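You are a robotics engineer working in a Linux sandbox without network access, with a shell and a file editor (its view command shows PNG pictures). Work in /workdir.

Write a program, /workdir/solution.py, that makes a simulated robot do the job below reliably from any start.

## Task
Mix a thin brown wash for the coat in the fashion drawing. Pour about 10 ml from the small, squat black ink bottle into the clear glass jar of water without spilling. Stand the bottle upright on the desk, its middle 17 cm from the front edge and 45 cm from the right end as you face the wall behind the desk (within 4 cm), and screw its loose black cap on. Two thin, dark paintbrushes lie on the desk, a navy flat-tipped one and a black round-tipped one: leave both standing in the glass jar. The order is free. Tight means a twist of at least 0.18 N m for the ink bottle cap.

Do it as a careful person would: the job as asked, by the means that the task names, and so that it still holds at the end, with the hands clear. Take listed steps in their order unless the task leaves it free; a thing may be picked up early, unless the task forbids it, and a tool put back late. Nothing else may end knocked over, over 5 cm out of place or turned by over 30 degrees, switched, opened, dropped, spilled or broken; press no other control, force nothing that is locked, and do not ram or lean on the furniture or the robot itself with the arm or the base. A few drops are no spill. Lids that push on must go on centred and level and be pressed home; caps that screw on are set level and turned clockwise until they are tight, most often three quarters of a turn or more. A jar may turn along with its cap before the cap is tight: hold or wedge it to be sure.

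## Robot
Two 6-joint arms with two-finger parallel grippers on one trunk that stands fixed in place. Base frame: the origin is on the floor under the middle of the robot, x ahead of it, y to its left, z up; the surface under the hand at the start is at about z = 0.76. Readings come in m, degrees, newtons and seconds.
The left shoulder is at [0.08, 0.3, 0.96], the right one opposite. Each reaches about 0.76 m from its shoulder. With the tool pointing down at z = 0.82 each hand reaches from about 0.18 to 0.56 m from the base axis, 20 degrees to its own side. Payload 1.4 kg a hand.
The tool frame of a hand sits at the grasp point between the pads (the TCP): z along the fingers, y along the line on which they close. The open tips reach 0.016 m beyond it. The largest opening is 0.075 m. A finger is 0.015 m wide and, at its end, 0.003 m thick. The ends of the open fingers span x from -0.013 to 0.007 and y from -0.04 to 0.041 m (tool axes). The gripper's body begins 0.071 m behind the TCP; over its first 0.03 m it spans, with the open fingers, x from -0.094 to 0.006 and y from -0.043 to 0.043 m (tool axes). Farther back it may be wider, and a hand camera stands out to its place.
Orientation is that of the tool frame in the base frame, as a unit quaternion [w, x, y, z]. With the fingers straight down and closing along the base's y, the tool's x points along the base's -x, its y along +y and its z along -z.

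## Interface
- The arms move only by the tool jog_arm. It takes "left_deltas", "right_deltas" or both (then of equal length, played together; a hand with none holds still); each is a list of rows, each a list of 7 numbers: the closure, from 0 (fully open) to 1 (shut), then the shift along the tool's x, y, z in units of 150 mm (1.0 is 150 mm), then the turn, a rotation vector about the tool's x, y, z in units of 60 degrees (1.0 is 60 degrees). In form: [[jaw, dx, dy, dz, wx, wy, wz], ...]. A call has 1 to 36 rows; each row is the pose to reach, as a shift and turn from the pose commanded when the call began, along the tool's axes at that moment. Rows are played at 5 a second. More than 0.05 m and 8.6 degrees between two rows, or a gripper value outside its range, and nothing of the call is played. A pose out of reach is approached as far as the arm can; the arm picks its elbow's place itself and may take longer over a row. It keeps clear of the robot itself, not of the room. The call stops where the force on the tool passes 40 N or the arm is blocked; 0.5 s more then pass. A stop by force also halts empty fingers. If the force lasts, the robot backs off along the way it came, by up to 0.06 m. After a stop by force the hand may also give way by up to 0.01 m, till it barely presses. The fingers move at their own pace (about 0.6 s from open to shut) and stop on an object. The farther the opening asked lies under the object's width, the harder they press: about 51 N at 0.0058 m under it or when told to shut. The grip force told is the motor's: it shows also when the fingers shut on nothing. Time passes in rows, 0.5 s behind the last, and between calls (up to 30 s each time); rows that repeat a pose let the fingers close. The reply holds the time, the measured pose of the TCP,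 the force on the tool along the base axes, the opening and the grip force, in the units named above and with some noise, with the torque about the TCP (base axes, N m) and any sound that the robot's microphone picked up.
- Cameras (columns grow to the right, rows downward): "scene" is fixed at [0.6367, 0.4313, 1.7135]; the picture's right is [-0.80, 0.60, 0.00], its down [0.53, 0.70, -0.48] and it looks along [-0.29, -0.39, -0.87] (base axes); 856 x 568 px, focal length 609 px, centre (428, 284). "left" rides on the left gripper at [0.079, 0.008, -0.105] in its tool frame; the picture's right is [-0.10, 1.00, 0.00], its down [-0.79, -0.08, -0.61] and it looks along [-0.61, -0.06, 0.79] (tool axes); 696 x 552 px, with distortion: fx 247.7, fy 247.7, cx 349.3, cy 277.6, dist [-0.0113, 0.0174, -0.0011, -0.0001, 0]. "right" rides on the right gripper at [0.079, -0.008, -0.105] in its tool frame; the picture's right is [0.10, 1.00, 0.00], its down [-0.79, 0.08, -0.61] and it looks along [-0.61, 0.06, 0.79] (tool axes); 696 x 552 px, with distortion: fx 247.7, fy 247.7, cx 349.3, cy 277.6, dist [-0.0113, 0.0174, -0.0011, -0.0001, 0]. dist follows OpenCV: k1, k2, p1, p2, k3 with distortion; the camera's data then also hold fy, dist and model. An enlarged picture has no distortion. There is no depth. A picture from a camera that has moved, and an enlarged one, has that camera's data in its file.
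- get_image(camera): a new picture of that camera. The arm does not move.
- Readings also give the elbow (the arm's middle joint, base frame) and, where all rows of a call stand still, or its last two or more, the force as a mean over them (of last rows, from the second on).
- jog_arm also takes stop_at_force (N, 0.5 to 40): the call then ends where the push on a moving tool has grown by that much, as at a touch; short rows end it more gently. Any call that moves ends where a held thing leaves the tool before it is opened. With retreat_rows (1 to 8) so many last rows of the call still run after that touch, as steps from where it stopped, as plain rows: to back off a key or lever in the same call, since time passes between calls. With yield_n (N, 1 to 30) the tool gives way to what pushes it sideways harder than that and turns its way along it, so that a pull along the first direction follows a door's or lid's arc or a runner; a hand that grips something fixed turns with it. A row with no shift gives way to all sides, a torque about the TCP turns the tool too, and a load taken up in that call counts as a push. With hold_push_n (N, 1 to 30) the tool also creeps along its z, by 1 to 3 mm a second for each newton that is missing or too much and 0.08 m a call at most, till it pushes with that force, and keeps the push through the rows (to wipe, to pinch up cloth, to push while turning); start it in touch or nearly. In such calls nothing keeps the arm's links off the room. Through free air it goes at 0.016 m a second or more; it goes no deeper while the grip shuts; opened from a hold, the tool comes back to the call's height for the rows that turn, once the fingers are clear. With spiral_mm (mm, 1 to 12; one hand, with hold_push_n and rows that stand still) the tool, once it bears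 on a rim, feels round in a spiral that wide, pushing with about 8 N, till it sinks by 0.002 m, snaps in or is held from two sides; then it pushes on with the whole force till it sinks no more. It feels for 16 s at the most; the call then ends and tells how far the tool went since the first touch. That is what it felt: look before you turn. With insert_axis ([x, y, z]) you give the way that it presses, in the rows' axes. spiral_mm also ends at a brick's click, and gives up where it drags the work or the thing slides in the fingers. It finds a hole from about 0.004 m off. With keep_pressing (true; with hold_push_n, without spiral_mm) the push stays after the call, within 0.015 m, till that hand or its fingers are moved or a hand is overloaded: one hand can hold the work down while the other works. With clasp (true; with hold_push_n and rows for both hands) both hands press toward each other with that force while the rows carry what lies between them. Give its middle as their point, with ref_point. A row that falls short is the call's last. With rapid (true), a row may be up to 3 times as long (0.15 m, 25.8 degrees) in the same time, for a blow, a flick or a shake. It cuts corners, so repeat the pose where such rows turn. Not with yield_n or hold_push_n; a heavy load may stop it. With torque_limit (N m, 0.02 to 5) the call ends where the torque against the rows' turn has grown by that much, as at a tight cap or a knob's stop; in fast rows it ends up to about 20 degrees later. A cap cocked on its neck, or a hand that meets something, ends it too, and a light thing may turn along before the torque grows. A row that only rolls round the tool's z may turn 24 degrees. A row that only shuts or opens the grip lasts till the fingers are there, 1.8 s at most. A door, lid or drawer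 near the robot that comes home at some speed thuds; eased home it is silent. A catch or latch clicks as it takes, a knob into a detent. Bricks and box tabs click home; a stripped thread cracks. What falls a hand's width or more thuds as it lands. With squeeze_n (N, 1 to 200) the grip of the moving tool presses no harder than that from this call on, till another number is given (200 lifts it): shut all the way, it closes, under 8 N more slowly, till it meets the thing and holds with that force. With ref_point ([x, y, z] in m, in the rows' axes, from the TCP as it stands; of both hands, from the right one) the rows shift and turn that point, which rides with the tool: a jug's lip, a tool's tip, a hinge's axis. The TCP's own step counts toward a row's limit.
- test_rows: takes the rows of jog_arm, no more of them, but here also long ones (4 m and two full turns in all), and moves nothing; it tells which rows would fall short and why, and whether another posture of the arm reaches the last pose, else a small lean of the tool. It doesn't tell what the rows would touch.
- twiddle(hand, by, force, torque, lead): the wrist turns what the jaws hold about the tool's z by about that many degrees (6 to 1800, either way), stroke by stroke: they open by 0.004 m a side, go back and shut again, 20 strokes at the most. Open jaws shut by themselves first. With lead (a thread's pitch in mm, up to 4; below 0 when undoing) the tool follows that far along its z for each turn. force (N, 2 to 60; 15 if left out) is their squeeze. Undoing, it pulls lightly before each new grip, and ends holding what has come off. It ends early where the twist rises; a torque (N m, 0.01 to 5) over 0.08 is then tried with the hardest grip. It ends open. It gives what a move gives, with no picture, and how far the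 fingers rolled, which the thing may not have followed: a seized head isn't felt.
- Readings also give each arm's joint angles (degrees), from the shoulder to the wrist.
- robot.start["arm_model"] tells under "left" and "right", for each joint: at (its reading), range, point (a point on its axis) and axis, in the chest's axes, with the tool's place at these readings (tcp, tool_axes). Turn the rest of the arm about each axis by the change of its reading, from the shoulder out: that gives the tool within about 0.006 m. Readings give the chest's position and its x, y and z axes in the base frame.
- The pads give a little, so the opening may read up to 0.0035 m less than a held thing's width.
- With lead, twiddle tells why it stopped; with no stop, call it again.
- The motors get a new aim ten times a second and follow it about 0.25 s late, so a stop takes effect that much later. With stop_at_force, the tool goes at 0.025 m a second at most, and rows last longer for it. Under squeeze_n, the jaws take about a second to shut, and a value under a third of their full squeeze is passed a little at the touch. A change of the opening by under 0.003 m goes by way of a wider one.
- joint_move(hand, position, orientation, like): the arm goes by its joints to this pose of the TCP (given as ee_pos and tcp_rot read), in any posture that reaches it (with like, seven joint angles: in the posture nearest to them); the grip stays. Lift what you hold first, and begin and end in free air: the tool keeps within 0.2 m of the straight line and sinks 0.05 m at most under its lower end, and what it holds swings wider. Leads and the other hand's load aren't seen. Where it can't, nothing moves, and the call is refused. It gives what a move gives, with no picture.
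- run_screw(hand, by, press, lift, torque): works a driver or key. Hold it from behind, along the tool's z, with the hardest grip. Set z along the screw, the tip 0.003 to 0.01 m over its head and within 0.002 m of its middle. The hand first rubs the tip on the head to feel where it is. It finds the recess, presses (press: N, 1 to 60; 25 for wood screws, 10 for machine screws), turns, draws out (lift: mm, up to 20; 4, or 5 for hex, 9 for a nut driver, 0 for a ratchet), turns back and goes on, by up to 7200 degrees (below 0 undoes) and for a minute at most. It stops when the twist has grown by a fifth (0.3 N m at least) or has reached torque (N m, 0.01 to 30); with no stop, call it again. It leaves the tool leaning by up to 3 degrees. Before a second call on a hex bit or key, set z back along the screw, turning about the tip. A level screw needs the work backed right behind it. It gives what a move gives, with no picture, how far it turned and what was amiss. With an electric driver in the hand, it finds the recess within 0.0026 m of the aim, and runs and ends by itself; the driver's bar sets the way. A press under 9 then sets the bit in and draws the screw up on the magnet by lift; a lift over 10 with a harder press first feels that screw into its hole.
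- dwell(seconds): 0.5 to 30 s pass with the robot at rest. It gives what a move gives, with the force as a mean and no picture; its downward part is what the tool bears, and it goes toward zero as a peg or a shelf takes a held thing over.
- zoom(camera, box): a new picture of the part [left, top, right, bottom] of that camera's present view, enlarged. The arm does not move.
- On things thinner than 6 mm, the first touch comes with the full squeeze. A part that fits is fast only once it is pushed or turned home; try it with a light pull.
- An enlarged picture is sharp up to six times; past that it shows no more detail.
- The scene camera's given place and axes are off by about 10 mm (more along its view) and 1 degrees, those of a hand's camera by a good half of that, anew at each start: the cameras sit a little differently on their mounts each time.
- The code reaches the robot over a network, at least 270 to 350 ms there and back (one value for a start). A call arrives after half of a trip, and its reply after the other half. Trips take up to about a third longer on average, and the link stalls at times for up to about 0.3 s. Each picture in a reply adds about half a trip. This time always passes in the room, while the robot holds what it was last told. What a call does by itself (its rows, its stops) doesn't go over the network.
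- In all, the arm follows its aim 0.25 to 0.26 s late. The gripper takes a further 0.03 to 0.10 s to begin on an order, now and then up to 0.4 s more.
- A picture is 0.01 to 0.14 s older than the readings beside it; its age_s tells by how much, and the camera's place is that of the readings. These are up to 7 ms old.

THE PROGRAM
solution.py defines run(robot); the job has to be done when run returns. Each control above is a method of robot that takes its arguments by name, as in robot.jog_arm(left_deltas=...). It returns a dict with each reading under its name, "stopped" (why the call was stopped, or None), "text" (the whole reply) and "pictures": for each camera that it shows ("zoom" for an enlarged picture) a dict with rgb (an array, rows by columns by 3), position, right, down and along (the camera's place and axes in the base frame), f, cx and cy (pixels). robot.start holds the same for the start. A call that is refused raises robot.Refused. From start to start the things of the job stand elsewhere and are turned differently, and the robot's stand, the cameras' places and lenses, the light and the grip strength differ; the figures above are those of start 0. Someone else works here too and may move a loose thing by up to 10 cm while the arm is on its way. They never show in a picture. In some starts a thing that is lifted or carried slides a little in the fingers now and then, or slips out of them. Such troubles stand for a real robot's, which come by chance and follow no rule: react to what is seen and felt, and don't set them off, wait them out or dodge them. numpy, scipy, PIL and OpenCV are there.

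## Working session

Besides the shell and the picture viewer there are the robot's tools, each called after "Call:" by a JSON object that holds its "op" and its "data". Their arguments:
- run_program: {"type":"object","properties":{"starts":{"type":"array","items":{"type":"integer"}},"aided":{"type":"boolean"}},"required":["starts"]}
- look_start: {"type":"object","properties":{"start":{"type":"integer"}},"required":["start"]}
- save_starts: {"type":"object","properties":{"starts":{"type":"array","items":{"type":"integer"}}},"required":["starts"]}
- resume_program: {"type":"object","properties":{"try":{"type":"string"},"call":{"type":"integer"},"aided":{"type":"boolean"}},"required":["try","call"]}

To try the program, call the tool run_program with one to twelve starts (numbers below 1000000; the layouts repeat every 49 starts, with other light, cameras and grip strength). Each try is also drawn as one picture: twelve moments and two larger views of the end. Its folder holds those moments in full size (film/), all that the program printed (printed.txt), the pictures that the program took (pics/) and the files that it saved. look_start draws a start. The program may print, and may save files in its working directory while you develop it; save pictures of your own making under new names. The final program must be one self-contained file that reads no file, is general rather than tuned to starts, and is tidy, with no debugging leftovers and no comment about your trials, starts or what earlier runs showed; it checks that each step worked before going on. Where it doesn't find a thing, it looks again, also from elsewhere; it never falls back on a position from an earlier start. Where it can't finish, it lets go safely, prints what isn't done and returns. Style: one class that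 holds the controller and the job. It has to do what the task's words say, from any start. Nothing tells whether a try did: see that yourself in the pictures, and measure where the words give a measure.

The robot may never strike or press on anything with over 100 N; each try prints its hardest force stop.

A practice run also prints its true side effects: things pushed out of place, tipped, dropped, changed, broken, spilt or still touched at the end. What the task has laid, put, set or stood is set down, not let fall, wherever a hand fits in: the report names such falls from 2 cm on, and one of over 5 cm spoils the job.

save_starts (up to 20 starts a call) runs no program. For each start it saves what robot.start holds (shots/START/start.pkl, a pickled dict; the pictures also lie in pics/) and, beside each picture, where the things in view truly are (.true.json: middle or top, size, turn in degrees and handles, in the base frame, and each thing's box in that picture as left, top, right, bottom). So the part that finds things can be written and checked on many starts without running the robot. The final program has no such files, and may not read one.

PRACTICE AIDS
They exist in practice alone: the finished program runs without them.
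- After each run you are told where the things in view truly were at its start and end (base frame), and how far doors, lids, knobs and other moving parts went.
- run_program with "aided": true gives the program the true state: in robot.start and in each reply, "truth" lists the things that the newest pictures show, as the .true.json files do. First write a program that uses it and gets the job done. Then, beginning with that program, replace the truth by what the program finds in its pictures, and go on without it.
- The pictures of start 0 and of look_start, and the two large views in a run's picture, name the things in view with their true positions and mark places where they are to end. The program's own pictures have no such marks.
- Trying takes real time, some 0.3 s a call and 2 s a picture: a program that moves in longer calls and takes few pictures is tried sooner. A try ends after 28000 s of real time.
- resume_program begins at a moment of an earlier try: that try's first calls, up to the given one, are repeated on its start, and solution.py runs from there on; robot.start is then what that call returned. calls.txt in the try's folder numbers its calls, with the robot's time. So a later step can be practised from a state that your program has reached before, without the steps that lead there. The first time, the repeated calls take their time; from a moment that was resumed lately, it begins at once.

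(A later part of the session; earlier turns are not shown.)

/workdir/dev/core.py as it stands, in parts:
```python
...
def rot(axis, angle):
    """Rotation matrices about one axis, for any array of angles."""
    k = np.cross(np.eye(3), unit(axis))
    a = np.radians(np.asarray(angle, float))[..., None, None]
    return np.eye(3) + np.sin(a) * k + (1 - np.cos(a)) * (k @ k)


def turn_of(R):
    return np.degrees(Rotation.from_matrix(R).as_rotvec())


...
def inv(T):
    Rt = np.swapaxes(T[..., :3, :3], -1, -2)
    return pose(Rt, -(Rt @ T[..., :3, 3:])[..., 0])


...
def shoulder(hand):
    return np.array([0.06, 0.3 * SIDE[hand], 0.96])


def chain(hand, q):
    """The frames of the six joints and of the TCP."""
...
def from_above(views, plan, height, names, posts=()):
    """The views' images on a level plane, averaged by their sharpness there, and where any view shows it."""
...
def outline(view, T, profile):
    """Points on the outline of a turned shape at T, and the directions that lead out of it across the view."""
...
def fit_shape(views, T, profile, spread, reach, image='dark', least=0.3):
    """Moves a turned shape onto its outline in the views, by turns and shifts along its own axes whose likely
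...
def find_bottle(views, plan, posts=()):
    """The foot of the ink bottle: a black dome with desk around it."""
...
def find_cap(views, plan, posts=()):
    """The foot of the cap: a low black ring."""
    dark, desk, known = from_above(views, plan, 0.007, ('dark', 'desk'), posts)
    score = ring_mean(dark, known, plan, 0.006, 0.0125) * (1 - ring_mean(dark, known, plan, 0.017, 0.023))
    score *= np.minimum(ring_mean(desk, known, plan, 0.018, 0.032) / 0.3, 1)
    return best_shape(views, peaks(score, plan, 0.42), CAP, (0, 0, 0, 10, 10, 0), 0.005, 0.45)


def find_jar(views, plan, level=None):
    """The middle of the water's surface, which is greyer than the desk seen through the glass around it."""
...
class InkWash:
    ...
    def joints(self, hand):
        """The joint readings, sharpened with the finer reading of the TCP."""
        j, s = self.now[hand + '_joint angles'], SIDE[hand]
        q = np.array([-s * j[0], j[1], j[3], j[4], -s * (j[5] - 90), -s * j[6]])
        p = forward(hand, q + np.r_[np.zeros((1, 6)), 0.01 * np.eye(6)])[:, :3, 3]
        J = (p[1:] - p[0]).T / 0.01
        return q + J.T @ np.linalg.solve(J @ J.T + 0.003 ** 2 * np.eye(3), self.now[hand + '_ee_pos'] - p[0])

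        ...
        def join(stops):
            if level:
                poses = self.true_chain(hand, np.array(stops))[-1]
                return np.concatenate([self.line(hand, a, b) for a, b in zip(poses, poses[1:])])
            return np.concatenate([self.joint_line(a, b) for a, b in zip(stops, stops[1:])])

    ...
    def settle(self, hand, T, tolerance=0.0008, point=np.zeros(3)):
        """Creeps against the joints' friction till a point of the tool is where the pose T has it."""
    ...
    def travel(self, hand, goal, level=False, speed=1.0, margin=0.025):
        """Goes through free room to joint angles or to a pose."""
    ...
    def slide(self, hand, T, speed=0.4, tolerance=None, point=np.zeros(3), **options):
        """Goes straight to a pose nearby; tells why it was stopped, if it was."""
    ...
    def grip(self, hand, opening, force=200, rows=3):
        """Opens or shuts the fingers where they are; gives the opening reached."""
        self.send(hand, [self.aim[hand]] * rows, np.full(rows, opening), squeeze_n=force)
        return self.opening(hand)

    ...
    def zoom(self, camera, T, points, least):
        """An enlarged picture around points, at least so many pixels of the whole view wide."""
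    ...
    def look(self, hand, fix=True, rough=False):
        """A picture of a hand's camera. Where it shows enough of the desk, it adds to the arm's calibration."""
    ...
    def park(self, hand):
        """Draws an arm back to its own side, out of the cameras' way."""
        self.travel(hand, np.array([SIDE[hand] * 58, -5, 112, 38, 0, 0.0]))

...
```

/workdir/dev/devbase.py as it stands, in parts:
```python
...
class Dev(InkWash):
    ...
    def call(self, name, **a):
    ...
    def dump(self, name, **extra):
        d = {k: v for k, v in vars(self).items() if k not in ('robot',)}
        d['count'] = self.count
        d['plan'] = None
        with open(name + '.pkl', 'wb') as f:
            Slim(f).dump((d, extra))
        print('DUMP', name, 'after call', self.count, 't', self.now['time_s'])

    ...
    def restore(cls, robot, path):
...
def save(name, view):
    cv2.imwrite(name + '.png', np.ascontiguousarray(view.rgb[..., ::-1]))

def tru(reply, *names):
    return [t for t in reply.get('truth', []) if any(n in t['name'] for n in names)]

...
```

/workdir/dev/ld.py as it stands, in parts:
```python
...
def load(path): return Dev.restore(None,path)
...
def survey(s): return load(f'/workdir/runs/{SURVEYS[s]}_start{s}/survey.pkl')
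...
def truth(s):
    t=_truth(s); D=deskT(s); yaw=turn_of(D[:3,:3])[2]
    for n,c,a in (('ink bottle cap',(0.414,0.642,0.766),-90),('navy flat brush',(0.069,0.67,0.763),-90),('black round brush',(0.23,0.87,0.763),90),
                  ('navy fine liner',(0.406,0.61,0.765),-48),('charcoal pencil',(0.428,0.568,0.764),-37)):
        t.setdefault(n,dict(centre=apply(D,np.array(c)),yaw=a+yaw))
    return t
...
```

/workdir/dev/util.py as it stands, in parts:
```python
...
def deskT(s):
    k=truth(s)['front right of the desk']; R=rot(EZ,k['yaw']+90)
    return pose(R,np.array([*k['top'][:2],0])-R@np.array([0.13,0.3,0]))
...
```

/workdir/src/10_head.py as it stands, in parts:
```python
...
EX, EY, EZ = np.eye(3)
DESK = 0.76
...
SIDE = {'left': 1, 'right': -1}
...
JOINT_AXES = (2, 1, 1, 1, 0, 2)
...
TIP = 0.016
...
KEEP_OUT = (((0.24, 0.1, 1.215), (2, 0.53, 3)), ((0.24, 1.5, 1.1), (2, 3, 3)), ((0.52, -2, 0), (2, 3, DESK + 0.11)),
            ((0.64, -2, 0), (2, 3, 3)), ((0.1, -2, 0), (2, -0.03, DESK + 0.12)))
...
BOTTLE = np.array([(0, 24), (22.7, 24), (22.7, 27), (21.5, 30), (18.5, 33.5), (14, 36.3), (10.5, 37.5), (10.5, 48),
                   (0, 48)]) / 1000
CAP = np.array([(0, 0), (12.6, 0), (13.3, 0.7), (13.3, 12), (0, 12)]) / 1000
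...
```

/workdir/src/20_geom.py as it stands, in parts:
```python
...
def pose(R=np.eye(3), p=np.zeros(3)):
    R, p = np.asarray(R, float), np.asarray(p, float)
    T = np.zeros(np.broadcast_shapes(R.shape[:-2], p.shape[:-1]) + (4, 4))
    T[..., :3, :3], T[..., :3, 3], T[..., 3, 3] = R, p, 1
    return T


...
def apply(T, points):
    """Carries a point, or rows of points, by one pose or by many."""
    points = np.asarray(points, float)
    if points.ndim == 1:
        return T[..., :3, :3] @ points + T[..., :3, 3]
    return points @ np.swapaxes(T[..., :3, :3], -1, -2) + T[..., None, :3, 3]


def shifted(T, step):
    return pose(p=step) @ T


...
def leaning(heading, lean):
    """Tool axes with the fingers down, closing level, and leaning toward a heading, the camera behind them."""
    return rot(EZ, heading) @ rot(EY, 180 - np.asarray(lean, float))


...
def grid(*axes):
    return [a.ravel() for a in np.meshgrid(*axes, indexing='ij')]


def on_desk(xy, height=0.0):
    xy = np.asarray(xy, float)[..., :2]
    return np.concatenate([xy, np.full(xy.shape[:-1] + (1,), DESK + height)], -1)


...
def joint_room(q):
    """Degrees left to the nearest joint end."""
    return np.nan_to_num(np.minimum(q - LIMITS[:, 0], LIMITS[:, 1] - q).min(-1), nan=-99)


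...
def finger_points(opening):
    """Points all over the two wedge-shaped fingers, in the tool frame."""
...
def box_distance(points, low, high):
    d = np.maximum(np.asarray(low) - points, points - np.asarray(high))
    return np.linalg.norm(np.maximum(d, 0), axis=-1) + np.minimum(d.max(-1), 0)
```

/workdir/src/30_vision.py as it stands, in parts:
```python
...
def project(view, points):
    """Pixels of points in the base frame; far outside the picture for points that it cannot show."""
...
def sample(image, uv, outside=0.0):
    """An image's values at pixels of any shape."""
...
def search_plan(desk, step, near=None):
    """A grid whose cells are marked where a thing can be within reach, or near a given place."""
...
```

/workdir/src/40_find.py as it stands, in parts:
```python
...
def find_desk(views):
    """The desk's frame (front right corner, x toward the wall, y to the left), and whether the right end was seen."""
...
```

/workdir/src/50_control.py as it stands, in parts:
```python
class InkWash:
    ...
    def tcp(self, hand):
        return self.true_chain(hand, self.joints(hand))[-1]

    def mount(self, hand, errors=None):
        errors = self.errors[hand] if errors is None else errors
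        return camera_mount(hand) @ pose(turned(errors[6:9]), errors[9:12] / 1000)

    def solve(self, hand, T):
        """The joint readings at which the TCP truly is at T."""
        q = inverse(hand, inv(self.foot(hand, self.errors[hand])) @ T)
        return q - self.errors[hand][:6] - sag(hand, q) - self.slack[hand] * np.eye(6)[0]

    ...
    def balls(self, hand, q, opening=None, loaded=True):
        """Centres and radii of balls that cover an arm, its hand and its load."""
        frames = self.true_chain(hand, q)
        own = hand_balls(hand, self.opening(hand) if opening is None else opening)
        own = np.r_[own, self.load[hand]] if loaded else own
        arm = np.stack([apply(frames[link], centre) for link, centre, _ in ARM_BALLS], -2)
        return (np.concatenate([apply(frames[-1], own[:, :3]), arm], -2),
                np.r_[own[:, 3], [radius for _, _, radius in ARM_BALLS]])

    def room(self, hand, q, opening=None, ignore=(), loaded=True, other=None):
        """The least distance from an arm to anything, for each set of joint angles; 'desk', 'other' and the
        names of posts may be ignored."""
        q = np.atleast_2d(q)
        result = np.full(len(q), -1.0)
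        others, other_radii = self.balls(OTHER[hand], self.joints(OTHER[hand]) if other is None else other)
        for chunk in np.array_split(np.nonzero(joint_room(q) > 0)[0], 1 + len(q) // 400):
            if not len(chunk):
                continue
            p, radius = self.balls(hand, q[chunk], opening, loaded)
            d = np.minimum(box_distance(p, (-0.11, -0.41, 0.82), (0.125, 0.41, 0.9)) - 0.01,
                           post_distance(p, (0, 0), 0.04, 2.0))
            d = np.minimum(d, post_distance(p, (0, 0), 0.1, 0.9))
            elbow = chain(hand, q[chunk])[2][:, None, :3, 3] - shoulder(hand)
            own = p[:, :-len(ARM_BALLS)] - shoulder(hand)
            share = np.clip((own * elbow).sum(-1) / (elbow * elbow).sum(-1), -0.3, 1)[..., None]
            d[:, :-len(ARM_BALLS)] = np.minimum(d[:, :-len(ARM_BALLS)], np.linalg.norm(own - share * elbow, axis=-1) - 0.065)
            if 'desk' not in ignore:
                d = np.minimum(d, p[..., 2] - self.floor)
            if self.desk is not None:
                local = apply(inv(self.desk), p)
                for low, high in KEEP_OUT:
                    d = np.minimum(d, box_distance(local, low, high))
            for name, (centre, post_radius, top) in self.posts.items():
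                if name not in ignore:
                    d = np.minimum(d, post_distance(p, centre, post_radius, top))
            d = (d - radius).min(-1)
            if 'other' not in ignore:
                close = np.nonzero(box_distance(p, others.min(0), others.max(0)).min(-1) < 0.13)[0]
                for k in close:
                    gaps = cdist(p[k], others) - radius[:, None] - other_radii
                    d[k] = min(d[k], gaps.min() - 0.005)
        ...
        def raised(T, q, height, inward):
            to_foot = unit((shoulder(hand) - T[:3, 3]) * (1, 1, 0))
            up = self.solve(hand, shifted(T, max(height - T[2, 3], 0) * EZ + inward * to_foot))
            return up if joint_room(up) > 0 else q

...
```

```bash
cd /workdir && cat dev/devbase.py dev/mk.sh dev/build.sh dev/e1.py dev/e2.py dev/e4.py dev/util.py; cat runs/009_start0/printed.txt | head -50
```

```text
# ================= dev harness
import pickle, time, traceback, os


def START0():
    return pickle.load(open('/workdir/shots/0/start.pkl', 'rb'))


class Slim(pickle.Pickler):
    def reducer_override(self, o):
        if isinstance(o, SimpleNamespace) and hasattr(o, 'rgb'):
            return SimpleNamespace, (), {k: v for k, v in vars(o).items() if not (isinstance(v, np.ndarray) and v.shape[:2] == o.rgb.shape[:2] and k not in ('rgb', 'clear'))}
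        return NotImplemented


def views_in(o):
    if isinstance(o, SimpleNamespace) and hasattr(o, 'rgb'): yield o
    elif isinstance(o, dict):
        for v in o.values(): yield from views_in(v)
    elif isinstance(o, (list, tuple)):
        for v in o: yield from views_in(v)


def fatten(v):
    if not hasattr(v, 'light'):
        for k, x in vars(make_view(dict(rgb=v.rgb, f=v.f, cx=0, cy=0), v.T)).items():
            if not hasattr(v, k): setattr(v, k, x)


class Dev(InkWash):
    count = 0
    log = None

    def call(self, name, **a):
        r = super().call(name, **a)
        self.count += 1
        if self.log is not None and 'left_ee_pos' in r:
            self.log.append(dict(n=self.count, name=name, args={k: v for k, v in a.items() if 'deltas' not in k},
                                 r={k: v for k, v in r.items() if k not in ('pictures',)},
                                 aim={h: np.array(self.aim[h]) for h in SIDE}))
        return r

    def dump(self, name, **extra):
        d = {k: v for k, v in vars(self).items() if k not in ('robot',)}
        d['count'] = self.count
        d['plan'] = None
        with open(name + '.pkl', 'wb') as f:
            Slim(f).dump((d, extra))
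        print('DUMP', name, 'after call', self.count, 't', self.now['time_s'])

    @classmethod
    def restore(cls, robot, path):
        self = cls.__new__(cls)
        d, extra = pickle.load(open(path, 'rb'))
        vars(self).update(d)
        self.plan = InkWash(SimpleNamespace(start=START0())).plan
        for v in views_in((d, extra)): fatten(v)
        self.robot = robot
        return self, extra


def save(name, view):
    cv2.imwrite(name + '.png', np.ascontiguousarray(view.rgb[..., ::-1]))

def tru(reply, *names):
    return [t for t in reply.get('truth', []) if any(n in t['name'] for n in names)]

np.set_printoptions(precision=3, suppress=True, linewidth=200)
#!/bin/bash
cd /workdir; cat dev/devbase.py $1 > /tmp/tail.py; dev/build.sh /tmp/tail.py
#!/bin/bash
cd /workdir; cat src/[1-8]*.py ${1:-src/90_run.py} > solution.py; cat src/[1-8]*.py > dev/core.py; python3 -m py_compile solution.py && echo built

def run(robot):
    job = Dev(robot); job.log = []
    np.set_printoptions(precision=2, suppress=True, linewidth=200)
    t = time.process_time()
    try:
        whole, tiles, views = job.survey()
    except Exception:
        traceback.print_exc(file=__import__('sys').stdout); job.dump('fail'); return
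    print('cpu', time.process_time() - t, 'fixes', [v.hand for v in job.fixes].count('left'), len(job.fixes))
    for h in SIDE:
        print(h, job.errors[h])
        m = job.arm_misfit(h, job.errors[h], [v for v in job.fixes if v.hand == h])
        print('  rms', np.sqrt(np.mean(m[18:-4] ** 2)), 'tips', m[-4:])
    job.dump('survey', whole=whole, tiles=tiles, views=views)

def run(robot):
    job, ex = Dev.restore(robot, '/workdir/runs/007_start0/survey.pkl'); job.log = []
    off = np.array([0.0105, 0.0015, 0])
    bottle = np.array([0.444, -0.205, DESK]) + off; jar = np.array([0.431, 0.038, DESK]) + off
    job.floor = DESK + 0.015
    job.posts = dict(jar=(jar, 0.042, DESK + 0.11), bottle=(bottle, 0.024, DESK + 0.05))
    h = 'right'
    G = pose(leaning(heading_of(bottle - shoulder(h)), 0), bottle + 0.022 * EZ)
    job.travel(h, shifted(G, 0.07 * EZ)); job.settle(h, shifted(G, 0.07 * EZ))
    save('a0', job.look(h))
    print('slide', job.slide(h, G, tolerance=0.001), (job.tcp(h) - G)[:3, 3] * 1000)
    save('a1', job.look(h, fix=False))
    print('grip', job.grip(h, 0, 25, rows=7), job.now[h + '_finger_force'])
    held = inv(job.tcp(h)) @ pose(p=bottle)
    del job.posts['bottle']
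    job.slide(h, shifted(G, 0.15 * EZ))
    save('a2', job.look(h, fix=False))
    # the left camera watches from the side
    lip = jar + (0.108 + 0.025) * EZ
    head = heading_of(jar - shoulder(h))
    def pour_pose(tilt):
        R = leaning(head, tilt)
        return pose(R, lip + max(0, 70 - tilt) / 70 * 0.035 * EZ - R @ (0.011, 0, -0.026) - max(0, 40 - tilt) / 40 * 0.08 * rot(EZ, head)[:, 0])
    job.travel(h, pour_pose(0), level=True)
    best = None
    for hd in range(-90, 91, 10):
        for lean in (30, 45, 60):
            for roll in (0, 90, -90, 180):
                R = leaning(hd, lean) @ rot(EZ, roll); C = R @ job.mount('left')[:3, :3]
                if C[2, 2] < -0.6 or C[2, 2] > -0.2: continue
                T = pose(R, lip - 0.03 * EZ - 0.2 * C[:, 2] - R @ job.mount('left')[:3, 3])
                q = job.solve('left', T)
                if joint_room(q) > 5:
                    r = min(job.room('left', q, other=job.solve(h, pour_pose(t)))[0] for t in (0, 60, 110))
                    s = min(r, 0.03) * 30 + abs(np.sin(np.radians(heading_of(C[:, 2]) - head)))
                    if r > 0.015 and (best is None or s > best[0]): best = (s, q, r)
    print(best)
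    if best: job.travel('left', best[1])
    job.dump('prepour', jar=jar, head=head, lip=lip)
    last = 0
    for tilt in (30, 45, 55, 60, 65, 70, 75, 80, 85, 90, 95):
        path = job.solve(h, np.array([pour_pose(t) for t in np.linspace(last, tilt, 12)])); last = tilt
        st = job.follow(h, path, 0.4)
        job.call('dwell', seconds=1.0)
        T = job.tcp(h); 
        pts = jar + np.array([(0.045, 0.045, 0.03), (-0.045, -0.045, 0.03), (0, 0, 0.16)])
        r = job.call('get_image', camera=h)
        print(tilt, st, 'tilt', np.degrees(np.arccos(-T[2, 2])), 't', job.now['time_s'], tru(r, 'ink bottle', 'jar'))
        cv2.imwrite(f'r{tilt}.png', r['pictures'][h]['rgb'][..., ::-1])
        save(f'l{tilt}', job.zoom('left', job.tcp('left') @ job.mount('left'), pts, 116))
    job.follow(h, job.solve(h, np.array([pour_pose(t) for t in np.linspace(last, 0, 40)])), 1)
    print(job.now['text'])
    job.dump('poured')

def run(robot):
    job, ex = Dev.restore(robot, '/workdir/runs/009_start0/prepour.pkl'); job.log = []
    jar, head = ex['jar'], ex['head']; h = 'right'
    def pour_pose(tilt):
        R = leaning(head, tilt); t = np.radians(tilt)
        lip = jar + (0.108 + 0.016 + 0.048 * max(np.cos(t), 0) + 0.012 * np.sin(t)) * EZ
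        return pose(R, lip - R @ (0.011, 0, -0.026) - max(0, 40 - tilt) / 40 * 0.08 * rot(EZ, head)[:, 0])
    n = 30000; rg = np.random.default_rng(1)
    az = rg.uniform(-180, 180, n); far = rg.uniform(0.17, 0.3, n)
    cam = jar + far[:, None] * rot(EZ, az)[:, :, 0] + rg.uniform(0.062, 0.085, n)[:, None] * EZ
    R = leaning(rg.uniform(-120, 60, n), rg.uniform(40, 100, n)) @ rot(EZ, rg.uniform(-70, 70, n))
    M = job.mount('left'); T = pose(R, cam - R @ M[:3, 3]); C = R @ M[:3, :3]
    d = unit(np.einsum('nij,ni->nj', C, jar + 0.06 * EZ - cam))
    q = job.solve('left', T)
    ok = (joint_room(q) > 4) & (np.abs(d[:, 0]) < 0.6) & (d[:, 1] < -0.3) & (d[:, 2] > 0.7)
    q, az, far = q[ok], az[ok], far[ok]
    r = np.min([job.room('left', q, other=job.solve(h, pour_pose(t))) for t in (30, 90)], 0)
    s = np.minimum(r, 0.02) * 100 + np.abs(np.sin(np.radians(az - head))) - far
    k = np.argmax(s); print(ok.sum(), q[k], r[k], az[k], far[k])
    job.travel('left', q[k])
    job.send('left', [job.joints('left')] * 2)
    a = np.radians(np.arange(0, 360, 30))
    pts = np.r_[jar + np.c_[0.045 * np.cos(a), 0.045 * np.sin(a), a * 0], jar + np.c_[0.045 * np.cos(a), 0.045 * np.sin(a), a * 0 + 0.11]]
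    out = []
    def shot(name):
        v = job.zoom('left', job.tcp('left') @ job.mount('left'), pts, 116); save('l' + name, v)
        w = job.zoom('scene', job.scene, pts, 140); save('s' + name, w)
        out.append((name, np.degrees(np.arccos(-job.tcp(h)[2, 2])), job.now['time_s'], v, w))
        print(name, out[-1][1:3])
    last = 0
    for tilt in (70, 76, 78, 80, 82, 84, 86, 88, 90, 92):
        path = job.solve(h, np.array([pour_pose(t) for t in np.linspace(last, tilt, 30)])); last = tilt
        st = job.follow(h, path, 0.4)
        job.call('dwell', seconds=4.0)
        shot(str(tilt))
    job.call('dwell', seconds=20.0); shot('92b')
    job.follow(h, job.solve(h, np.array([pour_pose(t) for t in np.linspace(last, 0, 40)])), 1)
    for k in range(3):
        job.call('dwell', seconds=10.0); shot(f'end{k}')
    job.dump('poured', out=out, jar=jar)
import json,pickle,numpy as np,cv2
from kin import *
from mont import mont
def truth(s):
    d={}
    for c in ['scene','left','right']:
        for x in json.load(open(f'/workdir/shots/{s%49}/pics/000_{c}.true.json'))['things']: d.setdefault(x['name'],x)
    return d
def deskT(s):
    k=truth(s)['front right of the desk']; R=rot(EZ,k['yaw']+90)
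    return pose(R,np.array([*k['top'][:2],0])-R@np.array([0.13,0.3,0]))
def start(s): return pickle.load(open(f'/workdir/shots/{s}/start.pkl','rb'))
def camT(c):
    R=np.c_[c['right'],c['down'],c['along']]; u,_,v=np.linalg.svd(R); return pose(u@v,c['position'])
def proj(c,P,T=None):
    T=camT(c) if T is None else T
    X=(np.atleast_2d(P)-T[:3,3])@T[:3,:3]; x=X[:,0]/X[:,2]; y=X[:,1]/X[:,2]
    if 'dist' in c:
        k1,k2,p1,p2,k3=c['dist']; r=x*x+y*y; g=1+k1*r+k2*r*r
        x,y=x*g+2*p1*x*y+p2*(r+2*x*x),y*g+p1*(r+2*y*y)+2*p2*x*y
    return np.c_[c['cx']+c['f']*x,c['cy']+c.get('fy',c['f'])*y]
slide None [-0.582 -0.077 -0.706]
grip 0.0445 25.2
None
DUMP prepour after call 71 t 160.3
30 None tilt 28.525185136338397 t 167.3 [{'name': 'ink bottle', 'centre': [0.43, 0.038, 0.894], 'size': [0.046, 0.045, 0.048], 'yaw': -88.0, 'tilt': 29, 'foot_top_z': [0.857, 0.93]}, {'name': 'jar of clean water', 'centre': [0.431, 0.038, 0.814], 'size': [0.08, 0.08, 0.108], 'yaw': -74.0, 'tilt': 0, 'foot_top_z': [0.76, 0.868]}, {'name': 'ink bottle cap', 'centre': [0.664, 0.092, 0.766], 'size': [0.027, 0.026, 0.012], 'yaw': -90.0, 'tilt': 180, 'foot_top_z': [0.76, 0.772]}]
Traceback (most recent call last):
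  File "solution.py", line 979, in run
    save(f'l{tilt}', job.zoom('left', job.tcp('left') @ job.mount('left'), pts, 116))
    ~~~~^^^^^^^^^^^^^^^^^^^^^^^^^^^^^^^^^^^^^^^^^^^^^^^^^^^^^^^^^^^^^^^^^^^^^^^^^^^^^
  File "solution.py", line 923, in save
    cv2.imwrite(name + '.png', np.ascontiguousarray(view.rgb[..., ::-1]))
                                                    ^^^^^^^^
AttributeError: 'NoneType' object has no attribute 'rgb'
```

View /workdir/start0/pics/000_scene.png

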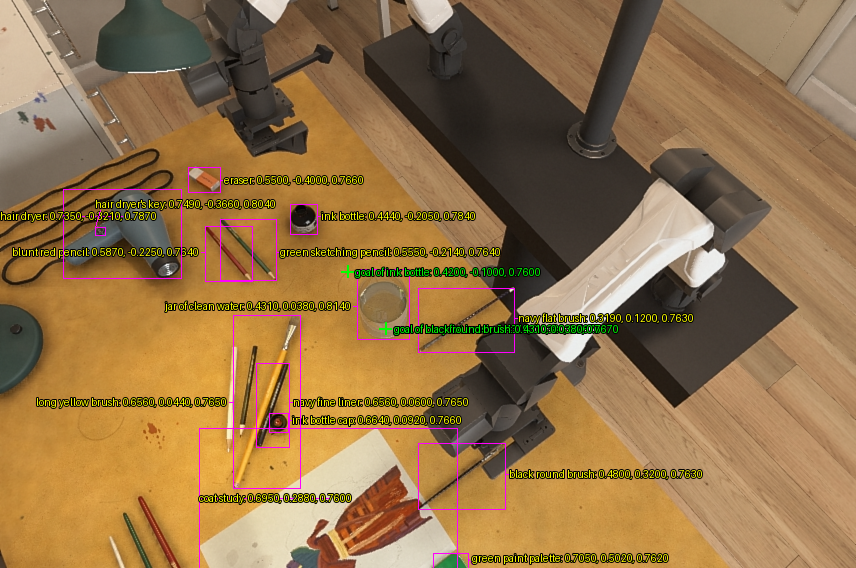

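```bash
cd /workdir && cat > dev/t9.py <<'E'
from ld import *
X={j:[] for j in range(6)}
for s in (2,15,19,24,32):
    job,ex=survey(s)
    L=job.log
    for a,b in zip(L,L[1:]):
        if a['name']!='dwell': continue
        r=a['r']
        for h in SIDE:
            job.now=r; q=job.joints(h); lead=a['aim'][h]-q
            if np.abs(lead).max()>3: continue
            fr=chain(h,q); F=np.array(r.get(h+'_mean force',r[h+'_force'])); M=np.array(r[h+'_torque'])
            for j in range(6):
                ax=fr[j][:3,JOINT_AXES[j]]; t=ax@(M+np.cross(fr[-1][:3,3]-fr[j][:3,3],F))
                X[j].append((lead[j],t))
for j in range(6):
    x=np.array(X[j]); p=np.polyfit(x[:,0],x[:,1],1); print(j,len(x),p,'per rad',np.degrees(p[0]),'res',np.std(x[:,1]-np.polyval(p,x[:,0])),'lead sd',x[:,0].std())
print(L[-3]['r']['text'])
E
dev/build.sh dev/empty.py; dev/py dev/t9.py
```

```text
built
0 140 [-0.557  0.003] per rad -31.918359355002405 res 0.30368304704089566 lead sd 0.2280237705684792
1 140 [0.427 0.072] per rad 24.4652177384736 res 0.2572550698438209 lead sd 0.5190583667187463
2 140 [-1.671  0.071] per rad -95.76979792000347 res 0.6298202659276376 lead sd 0.4574582841568125
3 140 [0.596 0.257] per rad 34.16627572500108 res 0.6809625331007055 lead sd 0.35714446293120045
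4 140 [ 0.02  -0.002] per rad 1.1365013070580248 res 0.09230032172890457 lead sd 0.34196896932826837
5 140 [-0.082 -0.008] per rad -4.696198137028579 res 0.11166665643262189 lead sd 0.3374596484998778
time_s: 120.4
left_ee_pos: [0.2457, 0.5966, 0.9865]
left_tcp_rot: [0.261, -0.462, 0.835, 0.145]
left_force: [1.4, 1.8, 0.0]
left_torque: [-0.06, 0.03, 0.0]
left_opening: 0.075
left_finger_force: 0.1
left_joint angles: [-57.9, -4.9, 0.0, 111.8, 38.4, 90.1, 0.0]
left_elbow: [0.059, 0.2979, 1.2232]
right_ee_pos: [0.414, -0.1197, 0.99]
right_tcp_rot: [0.275, 0.499, 0.822, 0.009]
right_force: [-4.8, -5.3, -3.3]
right_torque: [0.1, 0.0, 0.08]
right_opening: 0.075
right_finger_force: 0.1
right_joint angles: [32.6, 11.9, 0.0, 91.1, 60.8, 117.9, 91.1]
right_elbow: [0.1229, -0.26, 1.2181]
right joints allow a turn about the tool's z of: [20.0, -220.0]
chest position: [0.0001, 0.0, 0.9601]
chest axes: [[1.0, 0.0, 0.0], [0.0, 1.0, 0.0], [0.0, 0.0, 1.0]]
```

```bash
cd /workdir && cat > dev/t9.py <<'E'
from ld import *
for s in range(49):
    t=truth(s); D=deskT(s); row=[]
    for n in ('ink bottle','jar of clean water','ink bottle cap','navy flat brush','black round brush'):
        if n not in t: row.append(' '*24); continue
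        c=np.array(t[n]['centre']); row.append('%5.2f %5.2f L%.2f R%.2f'%(c[0],c[1],*[np.hypot(*(c-shoulder(h))[:2]) for h in SIDE]))
    print('%2d %4.0f'%(s,turn_of(D[:3,:3])[2]),' | '.join(row))
E
dev/py dev/t9.py
```

```text
 0    0  0.44 -0.20 L0.63 R0.40 |  0.43  0.04 L0.45 R0.50 |  0.66  0.09 L0.64 R0.72 |  0.32  0.12 L0.32 R0.49 |  0.48  0.32 L0.42 R0.75
 1    0  0.53 -0.22 L0.70 R0.48 |  0.46  0.21 L0.41 R0.65 |  0.71  0.09 L0.69 R0.76 |  0.37  0.12 L0.36 R0.52 |  0.53  0.32 L0.47 R0.78
 2    0  0.52 -0.24 L0.71 R0.47 |  0.39 -0.06 L0.49 R0.41 |  0.71  0.04 L0.70 R0.74 |  0.37  0.07 L0.39 R0.48 |  0.53  0.27 L0.47 R0.74
 3    0  0.48 -0.06 L0.55 R0.49 |  0.48  0.09 L0.47 R0.57 |  0.66  0.09 L0.64 R0.72 |  0.32  0.12 L0.32 R0.49 |  0.48  0.32 L0.42 R0.75
 4    0  0.49 -0.37 L0.80 R0.44 |  0.50  0.09 L0.49 R0.59 |  0.71 -0.01 L0.72 R0.72 |  0.37  0.02 L0.42 R0.44 |  0.53  0.22 L0.48 R0.70
 5   45  0.73 -0.23 L0.85 R0.68 |  0.48 -0.13 L0.60 R0.46 |  0.65  0.15 L0.61 R0.74 |  0.39 -0.08 L0.50 R0.40 |  0.36  0.18 L0.33 R0.56
 6    0  0.52 -0.28 L0.74 R0.46 |  0.42  0.01 L0.46 R0.48 |  0.71  0.09 L0.69 R0.76 |  0.37  0.12 L0.36 R0.52 |  0.53  0.32 L0.47 R0.78
 7    0  0.44 -0.27 L0.68 R0.38 |  0.42 -0.06 L0.51 R0.43 |  0.66  0.04 L0.66 R0.69 |  0.32  0.07 L0.35 R0.45 |  0.48  0.27 L0.42 R0.71
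 8    0  0.51 -0.29 L0.74 R0.45 |  0.49  0.09 L0.48 R0.58 |  0.71 -0.01 L0.72 R0.72 |  0.37  0.02 L0.42 R0.44 |  0.53  0.22 L0.48 R0.70
 9   45  0.72 -0.21 L0.83 R0.67 |  0.48 -0.12 L0.59 R0.46 |  0.65  0.15 L0.61 R0.74 |  0.39 -0.08 L0.50 R0.40 |  0.36  0.18 L0.33 R0.56
10    0  0.45 -0.25 L0.67 R0.39 |  0.40  0.20 L0.35 R0.60 |  0.66  0.09 L0.64 R0.72 |  0.32  0.12 L0.32 R0.49 |  0.48  0.32 L0.42 R0.75
11    0  0.46 -0.32 L0.74 R0.40 |  0.41  0.13 L0.39 R0.55 |  0.66  0.04 L0.66 R0.69 |  0.32  0.07 L0.35 R0.45 |  0.48  0.27 L0.42 R0.71
12    0  0.47 -0.34 L0.76 R0.42 |  0.47 -0.06 L0.54 R0.48 |  0.66  0.04 L0.66 R0.69 |  0.32  0.07 L0.35 R0.45 |  0.48  0.27 L0.42 R0.71
13    0  0.41 -0.29 L0.68 R0.35 |  0.40  0.04 L0.43 R0.48 |  0.61  0.09 L0.59 R0.68 |  0.27  0.12 L0.28 R0.47 |  0.43  0.32 L0.37 R0.72
14    0  0.47 -0.33 L0.76 R0.41 |  0.41 -0.03 L0.48 R0.44 |  0.66  0.04 L0.66 R0.69 |  0.32  0.07 L0.35 R0.45 |  0.48  0.27 L0.42 R0.71
15    0  0.45 -0.36 L0.76 R0.39 |  0.48  0.05 L0.49 R0.54 |  0.66  0.04 L0.66 R0.69 |  0.32  0.07 L0.35 R0.45 |  0.48  0.27 L0.42 R0.71
16    0  0.52 -0.20 L0.68 R0.47 |  0.44  0.01 L0.47 R0.49 |  0.71  0.09 L0.69 R0.76 |  0.37  0.12 L0.36 R0.52 |  0.53  0.32 L0.47 R0.78
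17    0  0.45 -0.19 L0.63 R0.41 |  0.44  0.04 L0.46 R0.51 |  0.66  0.09 L0.64 R0.72 |  0.32  0.12 L0.32 R0.49 |  0.48  0.32 L0.42 R0.75
18    0  0.49 -0.21 L0.66 R0.44 |  0.46 -0.01 L0.51 R0.49 |  0.66  0.09 L0.64 R0.72 |  0.32  0.12 L0.32 R0.49 |  0.48  0.32 L0.42 R0.75
19    0  0.54 -0.29 L0.76 R0.48 |  0.47 -0.04 L0.54 R0.48 |  0.71  0.04 L0.70 R0.74 |  0.37  0.07 L0.39 R0.48 |  0.53  0.27 L0.47 R0.74
20    0  0.53 -0.30 L0.76 R0.47 |  0.44  0.02 L0.47 R0.49 |  0.71  0.09 L0.69 R0.76 |  0.37  0.12 L0.36 R0.52 |  0.53  0.32 L0.47 R0.78
21    0  0.47 -0.22 L0.67 R0.42 |  0.40  0.14 L0.37 R0.55 |  0.66  0.04 L0.66 R0.69 |  0.32  0.07 L0.35 R0.45 |  0.48  0.27 L0.42 R0.71
22    0  0.47 -0.19 L0.64 R0.43 |  0.48  0.01 L0.51 R0.52 |  0.66  0.09 L0.64 R0.72 |  0.32  0.12 L0.32 R0.49 |  0.48  0.32 L0.42 R0.75
23    0  0.40 -0.32 L0.71 R0.34 |  0.42  0.12 L0.41 R0.55 |  0.61  0.04 L0.61 R0.65 |  0.27  0.07 L0.31 R0.42 |  0.43  0.27 L0.37 R0.68
24    0  0.54 -0.31 L0.77 R0.48 |  0.50  0.14 L0.47 R0.62 |  0.71  0.04 L0.70 R0.74 |  0.37  0.07 L0.39 R0.48 |  0.53  0.27 L0.47 R0.74
25    0  0.42 -0.29 L0.70 R0.36 |  0.42  0.08 L0.43 R0.52 |  0.61 -0.01 L0.63 R0.63 |  0.27  0.02 L0.35 R0.38 |  0.43  0.22 L0.38 R0.64
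26    0  0.44 -0.34 L0.75 R0.39 |  0.48  0.13 L0.45 R0.60 |  0.66  0.04 L0.66 R0.69 |  0.32  0.07 L0.35 R0.45 |  0.48  0.27 L0.42 R0.71
27    0  0.47 -0.30 L0.73 R0.41 |  0.48  0.13 L0.45 R0.60 |  0.66  0.04 L0.66 R0.69 |  0.32  0.07 L0.35 R0.45 |  0.48  0.27 L0.42 R0.71
28   45  0.74 -0.22 L0.86 R0.68 |  0.46 -0.14 L0.59 R0.43 |  0.65  0.15 L0.61 R0.74 |  0.39 -0.08 L0.50 R0.40 |  0.36  0.18 L0.33 R0.56
29   45  0.72 -0.21 L0.83 R0.66 |  0.45 -0.10 L0.56 R0.44 |  0.65  0.15 L0.61 R0.74 |  0.39 -0.08 L0.50 R0.40 |  0.36  0.18 L0.33 R0.56
30    0  0.53 -0.33 L0.78 R0.47 |  0.51 -0.01 L0.55 R0.54 |  0.71  0.04 L0.70 R0.74 |  0.37  0.07 L0.39 R0.48 |  0.53  0.27 L0.47 R0.74
31    0  0.44 -0.39 L0.79 R0.39 |  0.47 -0.08 L0.56 R0.47 |  0.66 -0.01 L0.68 R0.67 |  0.32  0.02 L0.38 R0.41 |  0.48  0.22 L0.43 R0.67
32  -45  0.20 -0.48 L0.79 R0.23 |  0.27 -0.19 L0.53 R0.24 |  0.53 -0.40 L0.85 R0.49 |  0.31 -0.14 L0.51 R0.30 |  0.57 -0.11 L0.65 R0.54
33    0  0.48 -0.19 L0.65 R0.44 |  0.47  0.15 L0.43 R0.61 |  0.66  0.04 L0.66 R0.69 |  0.32  0.07 L0.35 R0.45 |  0.48  0.27 L0.42 R0.71
34    0  0.50 -0.24 L0.69 R0.44 |  0.41 -0.05 L0.49 R0.43 |  0.71  0.04 L0.70 R0.74 |  0.37  0.07 L0.39 R0.48 |  0.53  0.27 L0.47 R0.74
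35    0  0.54 -0.35 L0.81 R0.48 |  0.45 -0.09 L0.55 R0.44 |  0.71 -0.01 L0.72 R0.72 |  0.37  0.02 L0.42 R0.44 |  0.53  0.22 L0.48 R0.70
36    0  0.44 -0.28 L0.69 R0.38 |  0.48 -0.09 L0.57 R0.47 |  0.66 -0.01 L0.68 R0.67 |  0.32  0.02 L0.38 R0.41 |  0.48  0.22 L0.43 R0.67
37    0  0.54 -0.30 L0.77 R0.48 |  0.41 -0.03 L0.49 R0.44 |  0.71  0.04 L0.70 R0.74 |  0.37  0.07 L0.39 R0.48 |  0.53  0.27 L0.47 R0.74
38    0  0.53 -0.31 L0.77 R0.47 |  0.47 -0.07 L0.55 R0.47 |  0.71 -0.01 L0.72 R0.72 |  0.37  0.02 L0.42 R0.44 |  0.53  0.22 L0.48 R0.70
39    0  0.49 -0.28 L0.72 R0.43 |  0.44 -0.05 L0.51 R0.45 |  0.71 -0.01 L0.72 R0.72 |  0.37  0.02 L0.42 R0.44 |  0.53  0.22 L0.48 R0.70
40    0  0.54 -0.29 L0.76 R0.48 |  0.53  0.05 L0.53 R0.58 |  0.71  0.04 L0.70 R0.74 |  0.37  0.07 L0.39 R0.48 |  0.53  0.27 L0.47 R0.74
41   45  0.72 -0.22 L0.85 R0.67 |  0.48 -0.07 L0.56 R0.48 |  0.65  0.15 L0.61 R0.74 |  0.39 -0.08 L0.50 R0.40 |  0.36  0.18 L0.33 R0.56
42    0  0.43 -0.20 L0.62 R0.38 |  0.41  0.16 L0.38 R0.57 |  0.61  0.04 L0.61 R0.65 |  0.27  0.07 L0.31 R0.42 |  0.43  0.27 L0.37 R0.68
43   45  0.45  0.24 L0.39 R0.66 |  0.31  0.21 L0.27 R0.57 |  0.47  0.46 L0.45 R0.87 |  0.21  0.24 L0.16 R0.56 |  0.18  0.49 L0.23 R0.80
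44    0  0.54 -0.29 L0.76 R0.48 |  0.42  0.02 L0.45 R0.48 |  0.71  0.04 L0.70 R0.74 |  0.37  0.07 L0.39 R0.48 |  0.53  0.27 L0.47 R0.74
45    0  0.42 -0.39 L0.78 R0.37 |  0.33 -0.10 L0.49 R0.34 |  0.61 -0.01 L0.63 R0.63 |  0.27  0.02 L0.35 R0.38 |  0.43  0.22 L0.38 R0.64
46    0  0.53 -0.30 L0.76 R0.47 |  0.47 -0.06 L0.54 R0.47 |  0.71  0.04 L0.70 R0.74 |  0.37  0.07 L0.39 R0.48 |  0.53  0.27 L0.47 R0.74
47    0  0.49 -0.23 L0.68 R0.44 |  0.39  0.06 L0.41 R0.49 |  0.71  0.09 L0.69 R0.76 |  0.37  0.12 L0.36 R0.52 |  0.53  0.32 L0.47 R0.78
48    0  0.47 -0.25 L0.69 R0.41 |  0.42  0.01 L0.47 R0.48 |  0.66  0.04 L0.66 R0.69 |  0.32  0.07 L0.35 R0.45 |  0.48  0.27 L0.42 R0.71
```

```bash
cd /workdir && python3 - <<'E'
import re
p='src/50_control.py'; s=open(p).read()
s=s.replace("""        own = np.r_[own, self.load[hand]] if loaded else own
""","""        own = np.r_[self.load[hand], own] if loaded else own
""")
s=s.replace("""        \"\"\"The least distance from an arm to anything, for each set of joint angles; 'desk', 'other' and the
        names of posts may be ignored.\"\"\"""","""        \"\"\"The least distance from an arm to anything, for each set of joint angles. The 'other' arm and posts
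        may be ignored by name, and the 'desk' as far as fingers and load are concerned.\"\"\"""")
s=s.replace("""            if 'desk' not in ignore:
                d = np.minimum(d, p[..., 2] - self.floor)
""","""            high = ('desk' in ignore) * (loaded * len(self.load[hand]) + len(finger_points(0)))
            d[:, high:] = np.minimum(d[:, high:], p[:, high:, 2] - self.floor)
""")
s=s.replace("""                for low, high in KEEP_OUT:
                    d = np.minimum(d, box_distance(local, low, high))
""","""                for box in KEEP_OUT:
                    d = np.minimum(d, box_distance(local, *box))
""")
open(p,'w').write(s)
E
cat > src/70_handle.py <<'E'

    # ------------------------------------------------------------ choosing poses

    def ease(self, hand, poses, opening=None, ignore=(), **options):
        """How comfortably an arm takes every pose of each row, up to 2; far below zero where it cannot."""
        q = self.solve(hand, poses)
        joints = joint_room(q).min(1)
        room, good = np.full(len(q), -1.0), joints > 2
        if good.any():
            each = self.room(hand, q[good].reshape(-1, 6), opening, ignore, **options)
            room[good] = each.reshape(good.sum(), -1).min(1)
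        return np.where(room > 0.002, np.minimum(joints / 15, 1) + np.minimum(room / 0.025, 1), -99)

    def littered(self, points):
        return sample(self.litter, ((points[..., :2] - self.plan.low) / self.plan.step)[..., ::-1])

    def crowding(self, T, opening):
        """The share of the fingers' ends that would come down on small things."""
        points = apply(T, finger_points(opening))
        low = points[..., 2] < DESK + 0.011
        return (low * self.littered(points)).sum(-1) / np.maximum(low.sum(-1), 1)

    def camera(self, hand):
        return self.tcp(hand) @ self.mount(hand)
E
cat >> src/20_geom.py <<'E'


def pinches(point, R):
    """Tool poses with these axes that put the fingers' lowest corners on either side of a point."""
    corner = np.clip(-4 * R[..., 2, :1], -1, 1) * 0.006 * EX + TIP * EZ
    return pose(R, point - (R @ corner[..., None])[..., 0])


def backed(T, back, up=0.0):
    """A tool pose drawn back along its fingers, and raised."""
    return shifted(T @ pose(p=-back * EZ), up * EZ)


def around(point, radius):
    return point + radius * np.r_[np.eye(3), -np.eye(3)]
E
cat > dev/t10.py <<'E'
from ld import *
ims=[]
for s in (0,2,35,9):
    job,ex=survey(s); t=truth(s); views=ex['tiles']+ex['views']; E,ok=find_desk([ex['whole']]+views)
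    job.desk=E; job.floor=DESK+0.008
    pl=search_plan(E,0.002); jar=find_jar(views,pl); cap=find_cap(views,search_plan(E,0.001)); bot=find_bottle(views,pl)
    job.posts=dict(jar=(on_desk(jar),0.042,DESK+0.11),bottle=(bot,0.024,DESK+0.05))
    desk,known=from_above(views,job.plan,0.004,('desk',))
    lit=((desk<0.5)&known&(np.linalg.norm(job.plan.points-cap,axis=-1)>0.0165)).astype(np.float32)
    job.litter=cv2.GaussianBlur(lit,(0,0),1.5)
    i,j=((cap[:2]-job.plan.low)/0.001).astype(int)
    ims.append(cv2.resize((job.litter[i-70:i+70,j-70:j+70][::-1,::-1]*255).astype(np.uint8),None,fx=2,fy=2))
    hd,ln=grid(np.arange(-180,180,5),np.arange(0,53,2.5)); G=pinches(cap+0.002*EZ,leaning(hd,ln))
    for h in SIDE:
        sc=job.ease(h,np.stack([G,backed(G,0.04,0.02)],1),0.04,('desk',)); cr=job.crowding(G,0.04); k=np.argmax(sc-4*cr)
        print(s,h,cap,(sc>0).sum(),hd[k],ln[k],sc[k],cr[k],job.solve(h,G[k]))
cv2.imwrite('view/a.png',np.hstack(ims))
E
dev/build.sh dev/empty.py; dev/py dev/t10.py
```

```text
built
0 left [0.675 0.095 0.76 ] 68 -45 42.5 1.9877307881501627 0.008624541262785593 [-15.096  76.45   34.816  32.     19.104  22.557]
0 right [0.675 0.095 0.76 ] 0 -55 45.0 -99.0 0.0 [40.2  nan  nan  nan  nan  nan]
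2 left [0.708 0.043 0.76 ] 4 -20 50.0 0.6167314527206322 0.007778246887028217 [-21.332  83.007  26.168  18.522   0.297  -0.688]
2 right [0.708 0.043 0.76 ] 0 -55 45.0 -99.0 0.0 [35.89   nan   nan   nan   nan   nan]
35 left [ 0.715 -0.006  0.76 ] 0 -55 45.0 -99.0 0.0 [-20.778     nan     nan     nan     nan     nan]
35 right [ 0.715 -0.006  0.76 ] 0 -55 45.0 -99.0 0.0 [31.582    nan    nan    nan    nan    nan]
9 left [0.66  0.135 0.76 ] 134 -5 42.5 2.0 0.03796715537707011 [-16.014  63.098  62.665  14.64   -8.813  -9.863]
9 right [0.66  0.135 0.76 ] 0 165 10.0 -99.0 0.002426831517368555 [37.7  nan  nan  nan  nan  nan]
```

View /workdir/view/a.png

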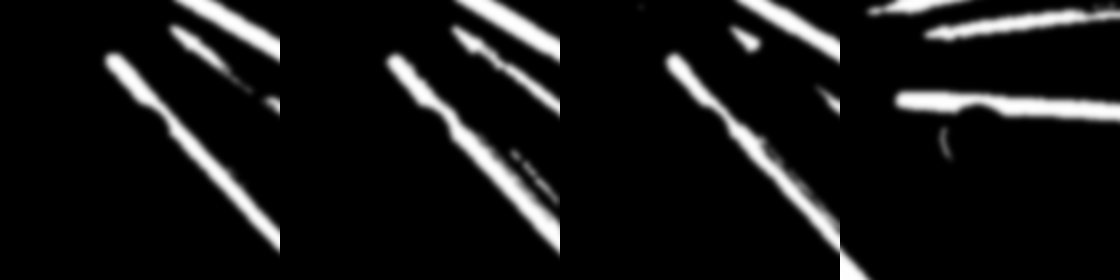

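```bash
cd /workdir && grep -h DUMP runs/012_start*/printed.txt runs/007_start*/printed.txt; cat >> dev/devbase.py <<'E'


def setup(robot, path):
    job, ex = Dev.restore(robot, path); job.log = []
    views = ex['tiles'] + ex['views']
    job.desk = find_desk([ex['whole']] + views)[0]; job.floor = DESK + 0.008
    pl = search_plan(job.desk, 0.002)
    job.water = find_jar(views, pl); job.jar = on_desk(job.water); job.bottle = find_bottle(views, pl)
    job.cap = find_cap(views, search_plan(job.desk, 0.001))
    job.posts = dict(jar=(job.jar, 0.042, DESK + 0.11), bottle=(job.bottle, 0.024, DESK + 0.05))
    desk, known = from_above(views, job.plan, 0.004, ('desk',))
    lit = ((desk < 0.5) & known & (np.linalg.norm(job.plan.points - job.cap, axis=-1) > 0.0165)).astype(np.float32)
    job.litter = cv2.GaussianBlur(lit, (0, 0), 1.5)
    return job


def marked(name, view, T, profile):
    im = np.ascontiguousarray(view.rgb[..., ::-1]).copy()
    for p in project(view, outline(view, T, profile)[0]): cv2.circle(im, tuple(int(x) for x in np.clip(p + .5, -99, 9999)), 1, (0, 255, 0), -1)
    cv2.imwrite(name + '.png', im)
E
cat > dev/e5.py <<'E'

def run(robot):
    job = setup(robot, '/workdir/runs/012_start15/survey.pkl')
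    h, o = 'left', 'right'
    cap = job.cap
    def close(name, hand, T, spread, profile=CAP, more=()):
        v = job.zoom(hand, job.camera(hand), around(apply(T, profile[-1, 1] / 2 * EZ), profile[:, 0].max() + 0.015), 116)
        N, sup = fit_shape([v, *more], T, profile, spread, 0.005)
        marked(name, v, N, profile); D = inv(T) @ N
        print(name, 'sup %.2f' % sup, D[:3, 3] * 1000, turn_of(D[:3, :3]))
        return N
    hd, ln = grid(np.arange(-180, 180, 5), np.arange(0, 53, 2.5)); G = pinches(cap + 0.002 * EZ, leaning(hd, ln))
    sc = job.ease(h, np.stack([G, backed(G, 0.04, 0.02)], 1), 0.04, ('desk',)) - 4 * job.crowding(G, 0.04); k = np.argmax(sc)
    print(hd[k], ln[k], sc[k]); G = G[k]
    job.jaw[h] = 0.042
    job.travel(h, backed(G, 0.04, 0.02)); job.settle(h, backed(G, 0.04, 0.02), 0.0015)
    v = job.look(h); save('a0', v); print('fix', v.match is not None)
    C = close('a1', h, pose(p=cap), (0, 0, 0, 5, 5, 2))
    G = shifted(G, C[:3, 3] - cap)
    print(job.slide(h, shifted(G, 0.004 * EZ), tolerance=0.001))
    C2 = close('a2', h, C, (0, 0, 0, 3, 3, 2))
    G = shifted(G, (C2 - C)[:3, 3]); print(job.settle(h, G, 0.0008))
    print('grip', job.grip(h, 0, 25, 7), job.now[h + '_force'])
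    C3 = close('a3', h, C2, (0, 0, 0, 3, 3, 2)); held = inv(job.tcp(h)) @ C3
    print(held)
    job.slide(h, backed(G, 0.04, 0.04))
    C4 = close('a4', h, job.tcp(h) @ held, (3, 3, 0, 2, 2, 2))
    # handover
    n = 40000; rg = np.random.default_rng(0)
    place = rg.uniform((0.25, -0.15, 0.84), (0.55, 0.15, 0.95), (n, 3))
    R = leaning(rg.uniform(-120, 60, n), rg.uniform(0, 100, n)) @ rot(EZ, rg.uniform(-180, 180, n))
    give = pose(R, place)
    across = np.cross(held[:3, 2], EY) * rg.choice((-1, 1), (n, 1)); z = np.tile(held[:3, 2], (n, 1))
    rel = pose(np.stack([np.cross(across, z), across, z], -1), apply(held, (0, 0, 0.0095 - TIP)))
    take = give @ rel
    qg, qt, qb = job.solve(h, give), job.solve(o, take), job.solve(o, backed(take, 0.04))
    jr = np.min([joint_room(q) for q in (qg, qt, qb, job.solve(h, backed(give, 0.04)))], 0)
    best = None
    for k in np.argsort(-jr)[:150]:
        r = min(job.room(h, qg[k], ignore=('other',))[0], job.room(o, qt[k], 0.045, ignore=('other',))[0], job.room(o, qb[k], 0.045, other=qg[k])[0] + 0.01)
        mutual = job.room(o, qt[k], 0.045, other=qg[k])[0]
        s = min(jr[k] / 20, 1) + min(r / 0.03, 1) - 3 * (place[k, 2] - DESK)
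        if best is None or s > best[0]: best = (s, k, r, mutual)
    k = best[1]; print(best, jr[k], place[k], qg[k], qt[k], (jr > 5).sum())
    job.travel(h, give[k]); job.settle(h, give[k], 0.002)
    job.jaw[o] = 0.045
    job.travel(o, backed(take[k], 0.04))
    T = job.tcp(h) @ rel[k]; job.settle(o, backed(T, 0.04), 0.0015)
    save('b0', job.look(o, fix=False)); save('b0l', job.look(h, fix=False))
    C5 = close('b1', o, job.tcp(h) @ held, (2, 2, 0, 3, 3, 3))
    C6 = close('b2', h, job.tcp(h) @ held, (2, 2, 0, 3, 3, 3))
    sv = job.zoom('scene', job.scene, around(T[:3, 3], 0.08), 140); marked('b3', sv, job.tcp(h) @ held, CAP)
    print(job.slide(o, job.tcp(h) @ rel[k], tolerance=0.0008))
    save('b4', job.look(o, fix=False))
    print('grip', job.grip(o, 0, 30, 7), job.now[o + '_force'])
    held2 = inv(job.tcp(o)) @ job.tcp(h) @ held; print(held2)
    job.grip(h, 0.05); job.slide(h, backed(job.tcp(h), 0.045))
    job.park(h)
    B = job.bottle
    hd = np.arange(-180, 180, 5.); G = pose(leaning(hd, 0 * hd), B + 0.08 * EZ)
    sc = job.ease(o, G[:, None], ignore=('bottle',)); k = np.argmax(sc - 0.002 * np.abs(job.solve(o, G)[:, 5] + 60)); print(hd[k], sc[k], job.solve(o, G[k]))
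    job.travel(o, G[k]); job.settle(o, G[k])
    C7 = close('c0', o, job.tcp(o) @ held2, (2, 2, 0, 1.5, 0.3, 1.5))
    B2 = close('c1', o, pose(p=B), (0, 0, 0, 3, 3, 1), BOTTLE)
    sv = job.zoom('scene', job.scene, around(B + 0.04 * EZ, 0.05), 140); marked('c2', sv, C7, CAP)
    print(tru(job.call('get_image', camera=o), 'ink bottle'))
    job.dump('over', held=inv(job.tcp(o)) @ C7, held0=held2, B=B2)
E
dev/mk.sh dev/e5.py
```

```text
DUMP survey after call 61 t 133.1
DUMP fail after call 5 t 9.6
DUMP survey after call 59 t 129.5
DUMP survey after call 58 t 125.5
DUMP survey after call 60 t 132.5
DUMP survey after call 55 t 130.1
DUMP survey after call 58 t 126.1
DUMP survey after call 58 t 129.7
DUMP survey after call 59 t 134.8
DUMP fail after call 34 t 64.3
DUMP survey after call 58 t 134.4
DUMP fail after call 43 t 101.3
DUMP survey after call 57 t 117.4
built
```

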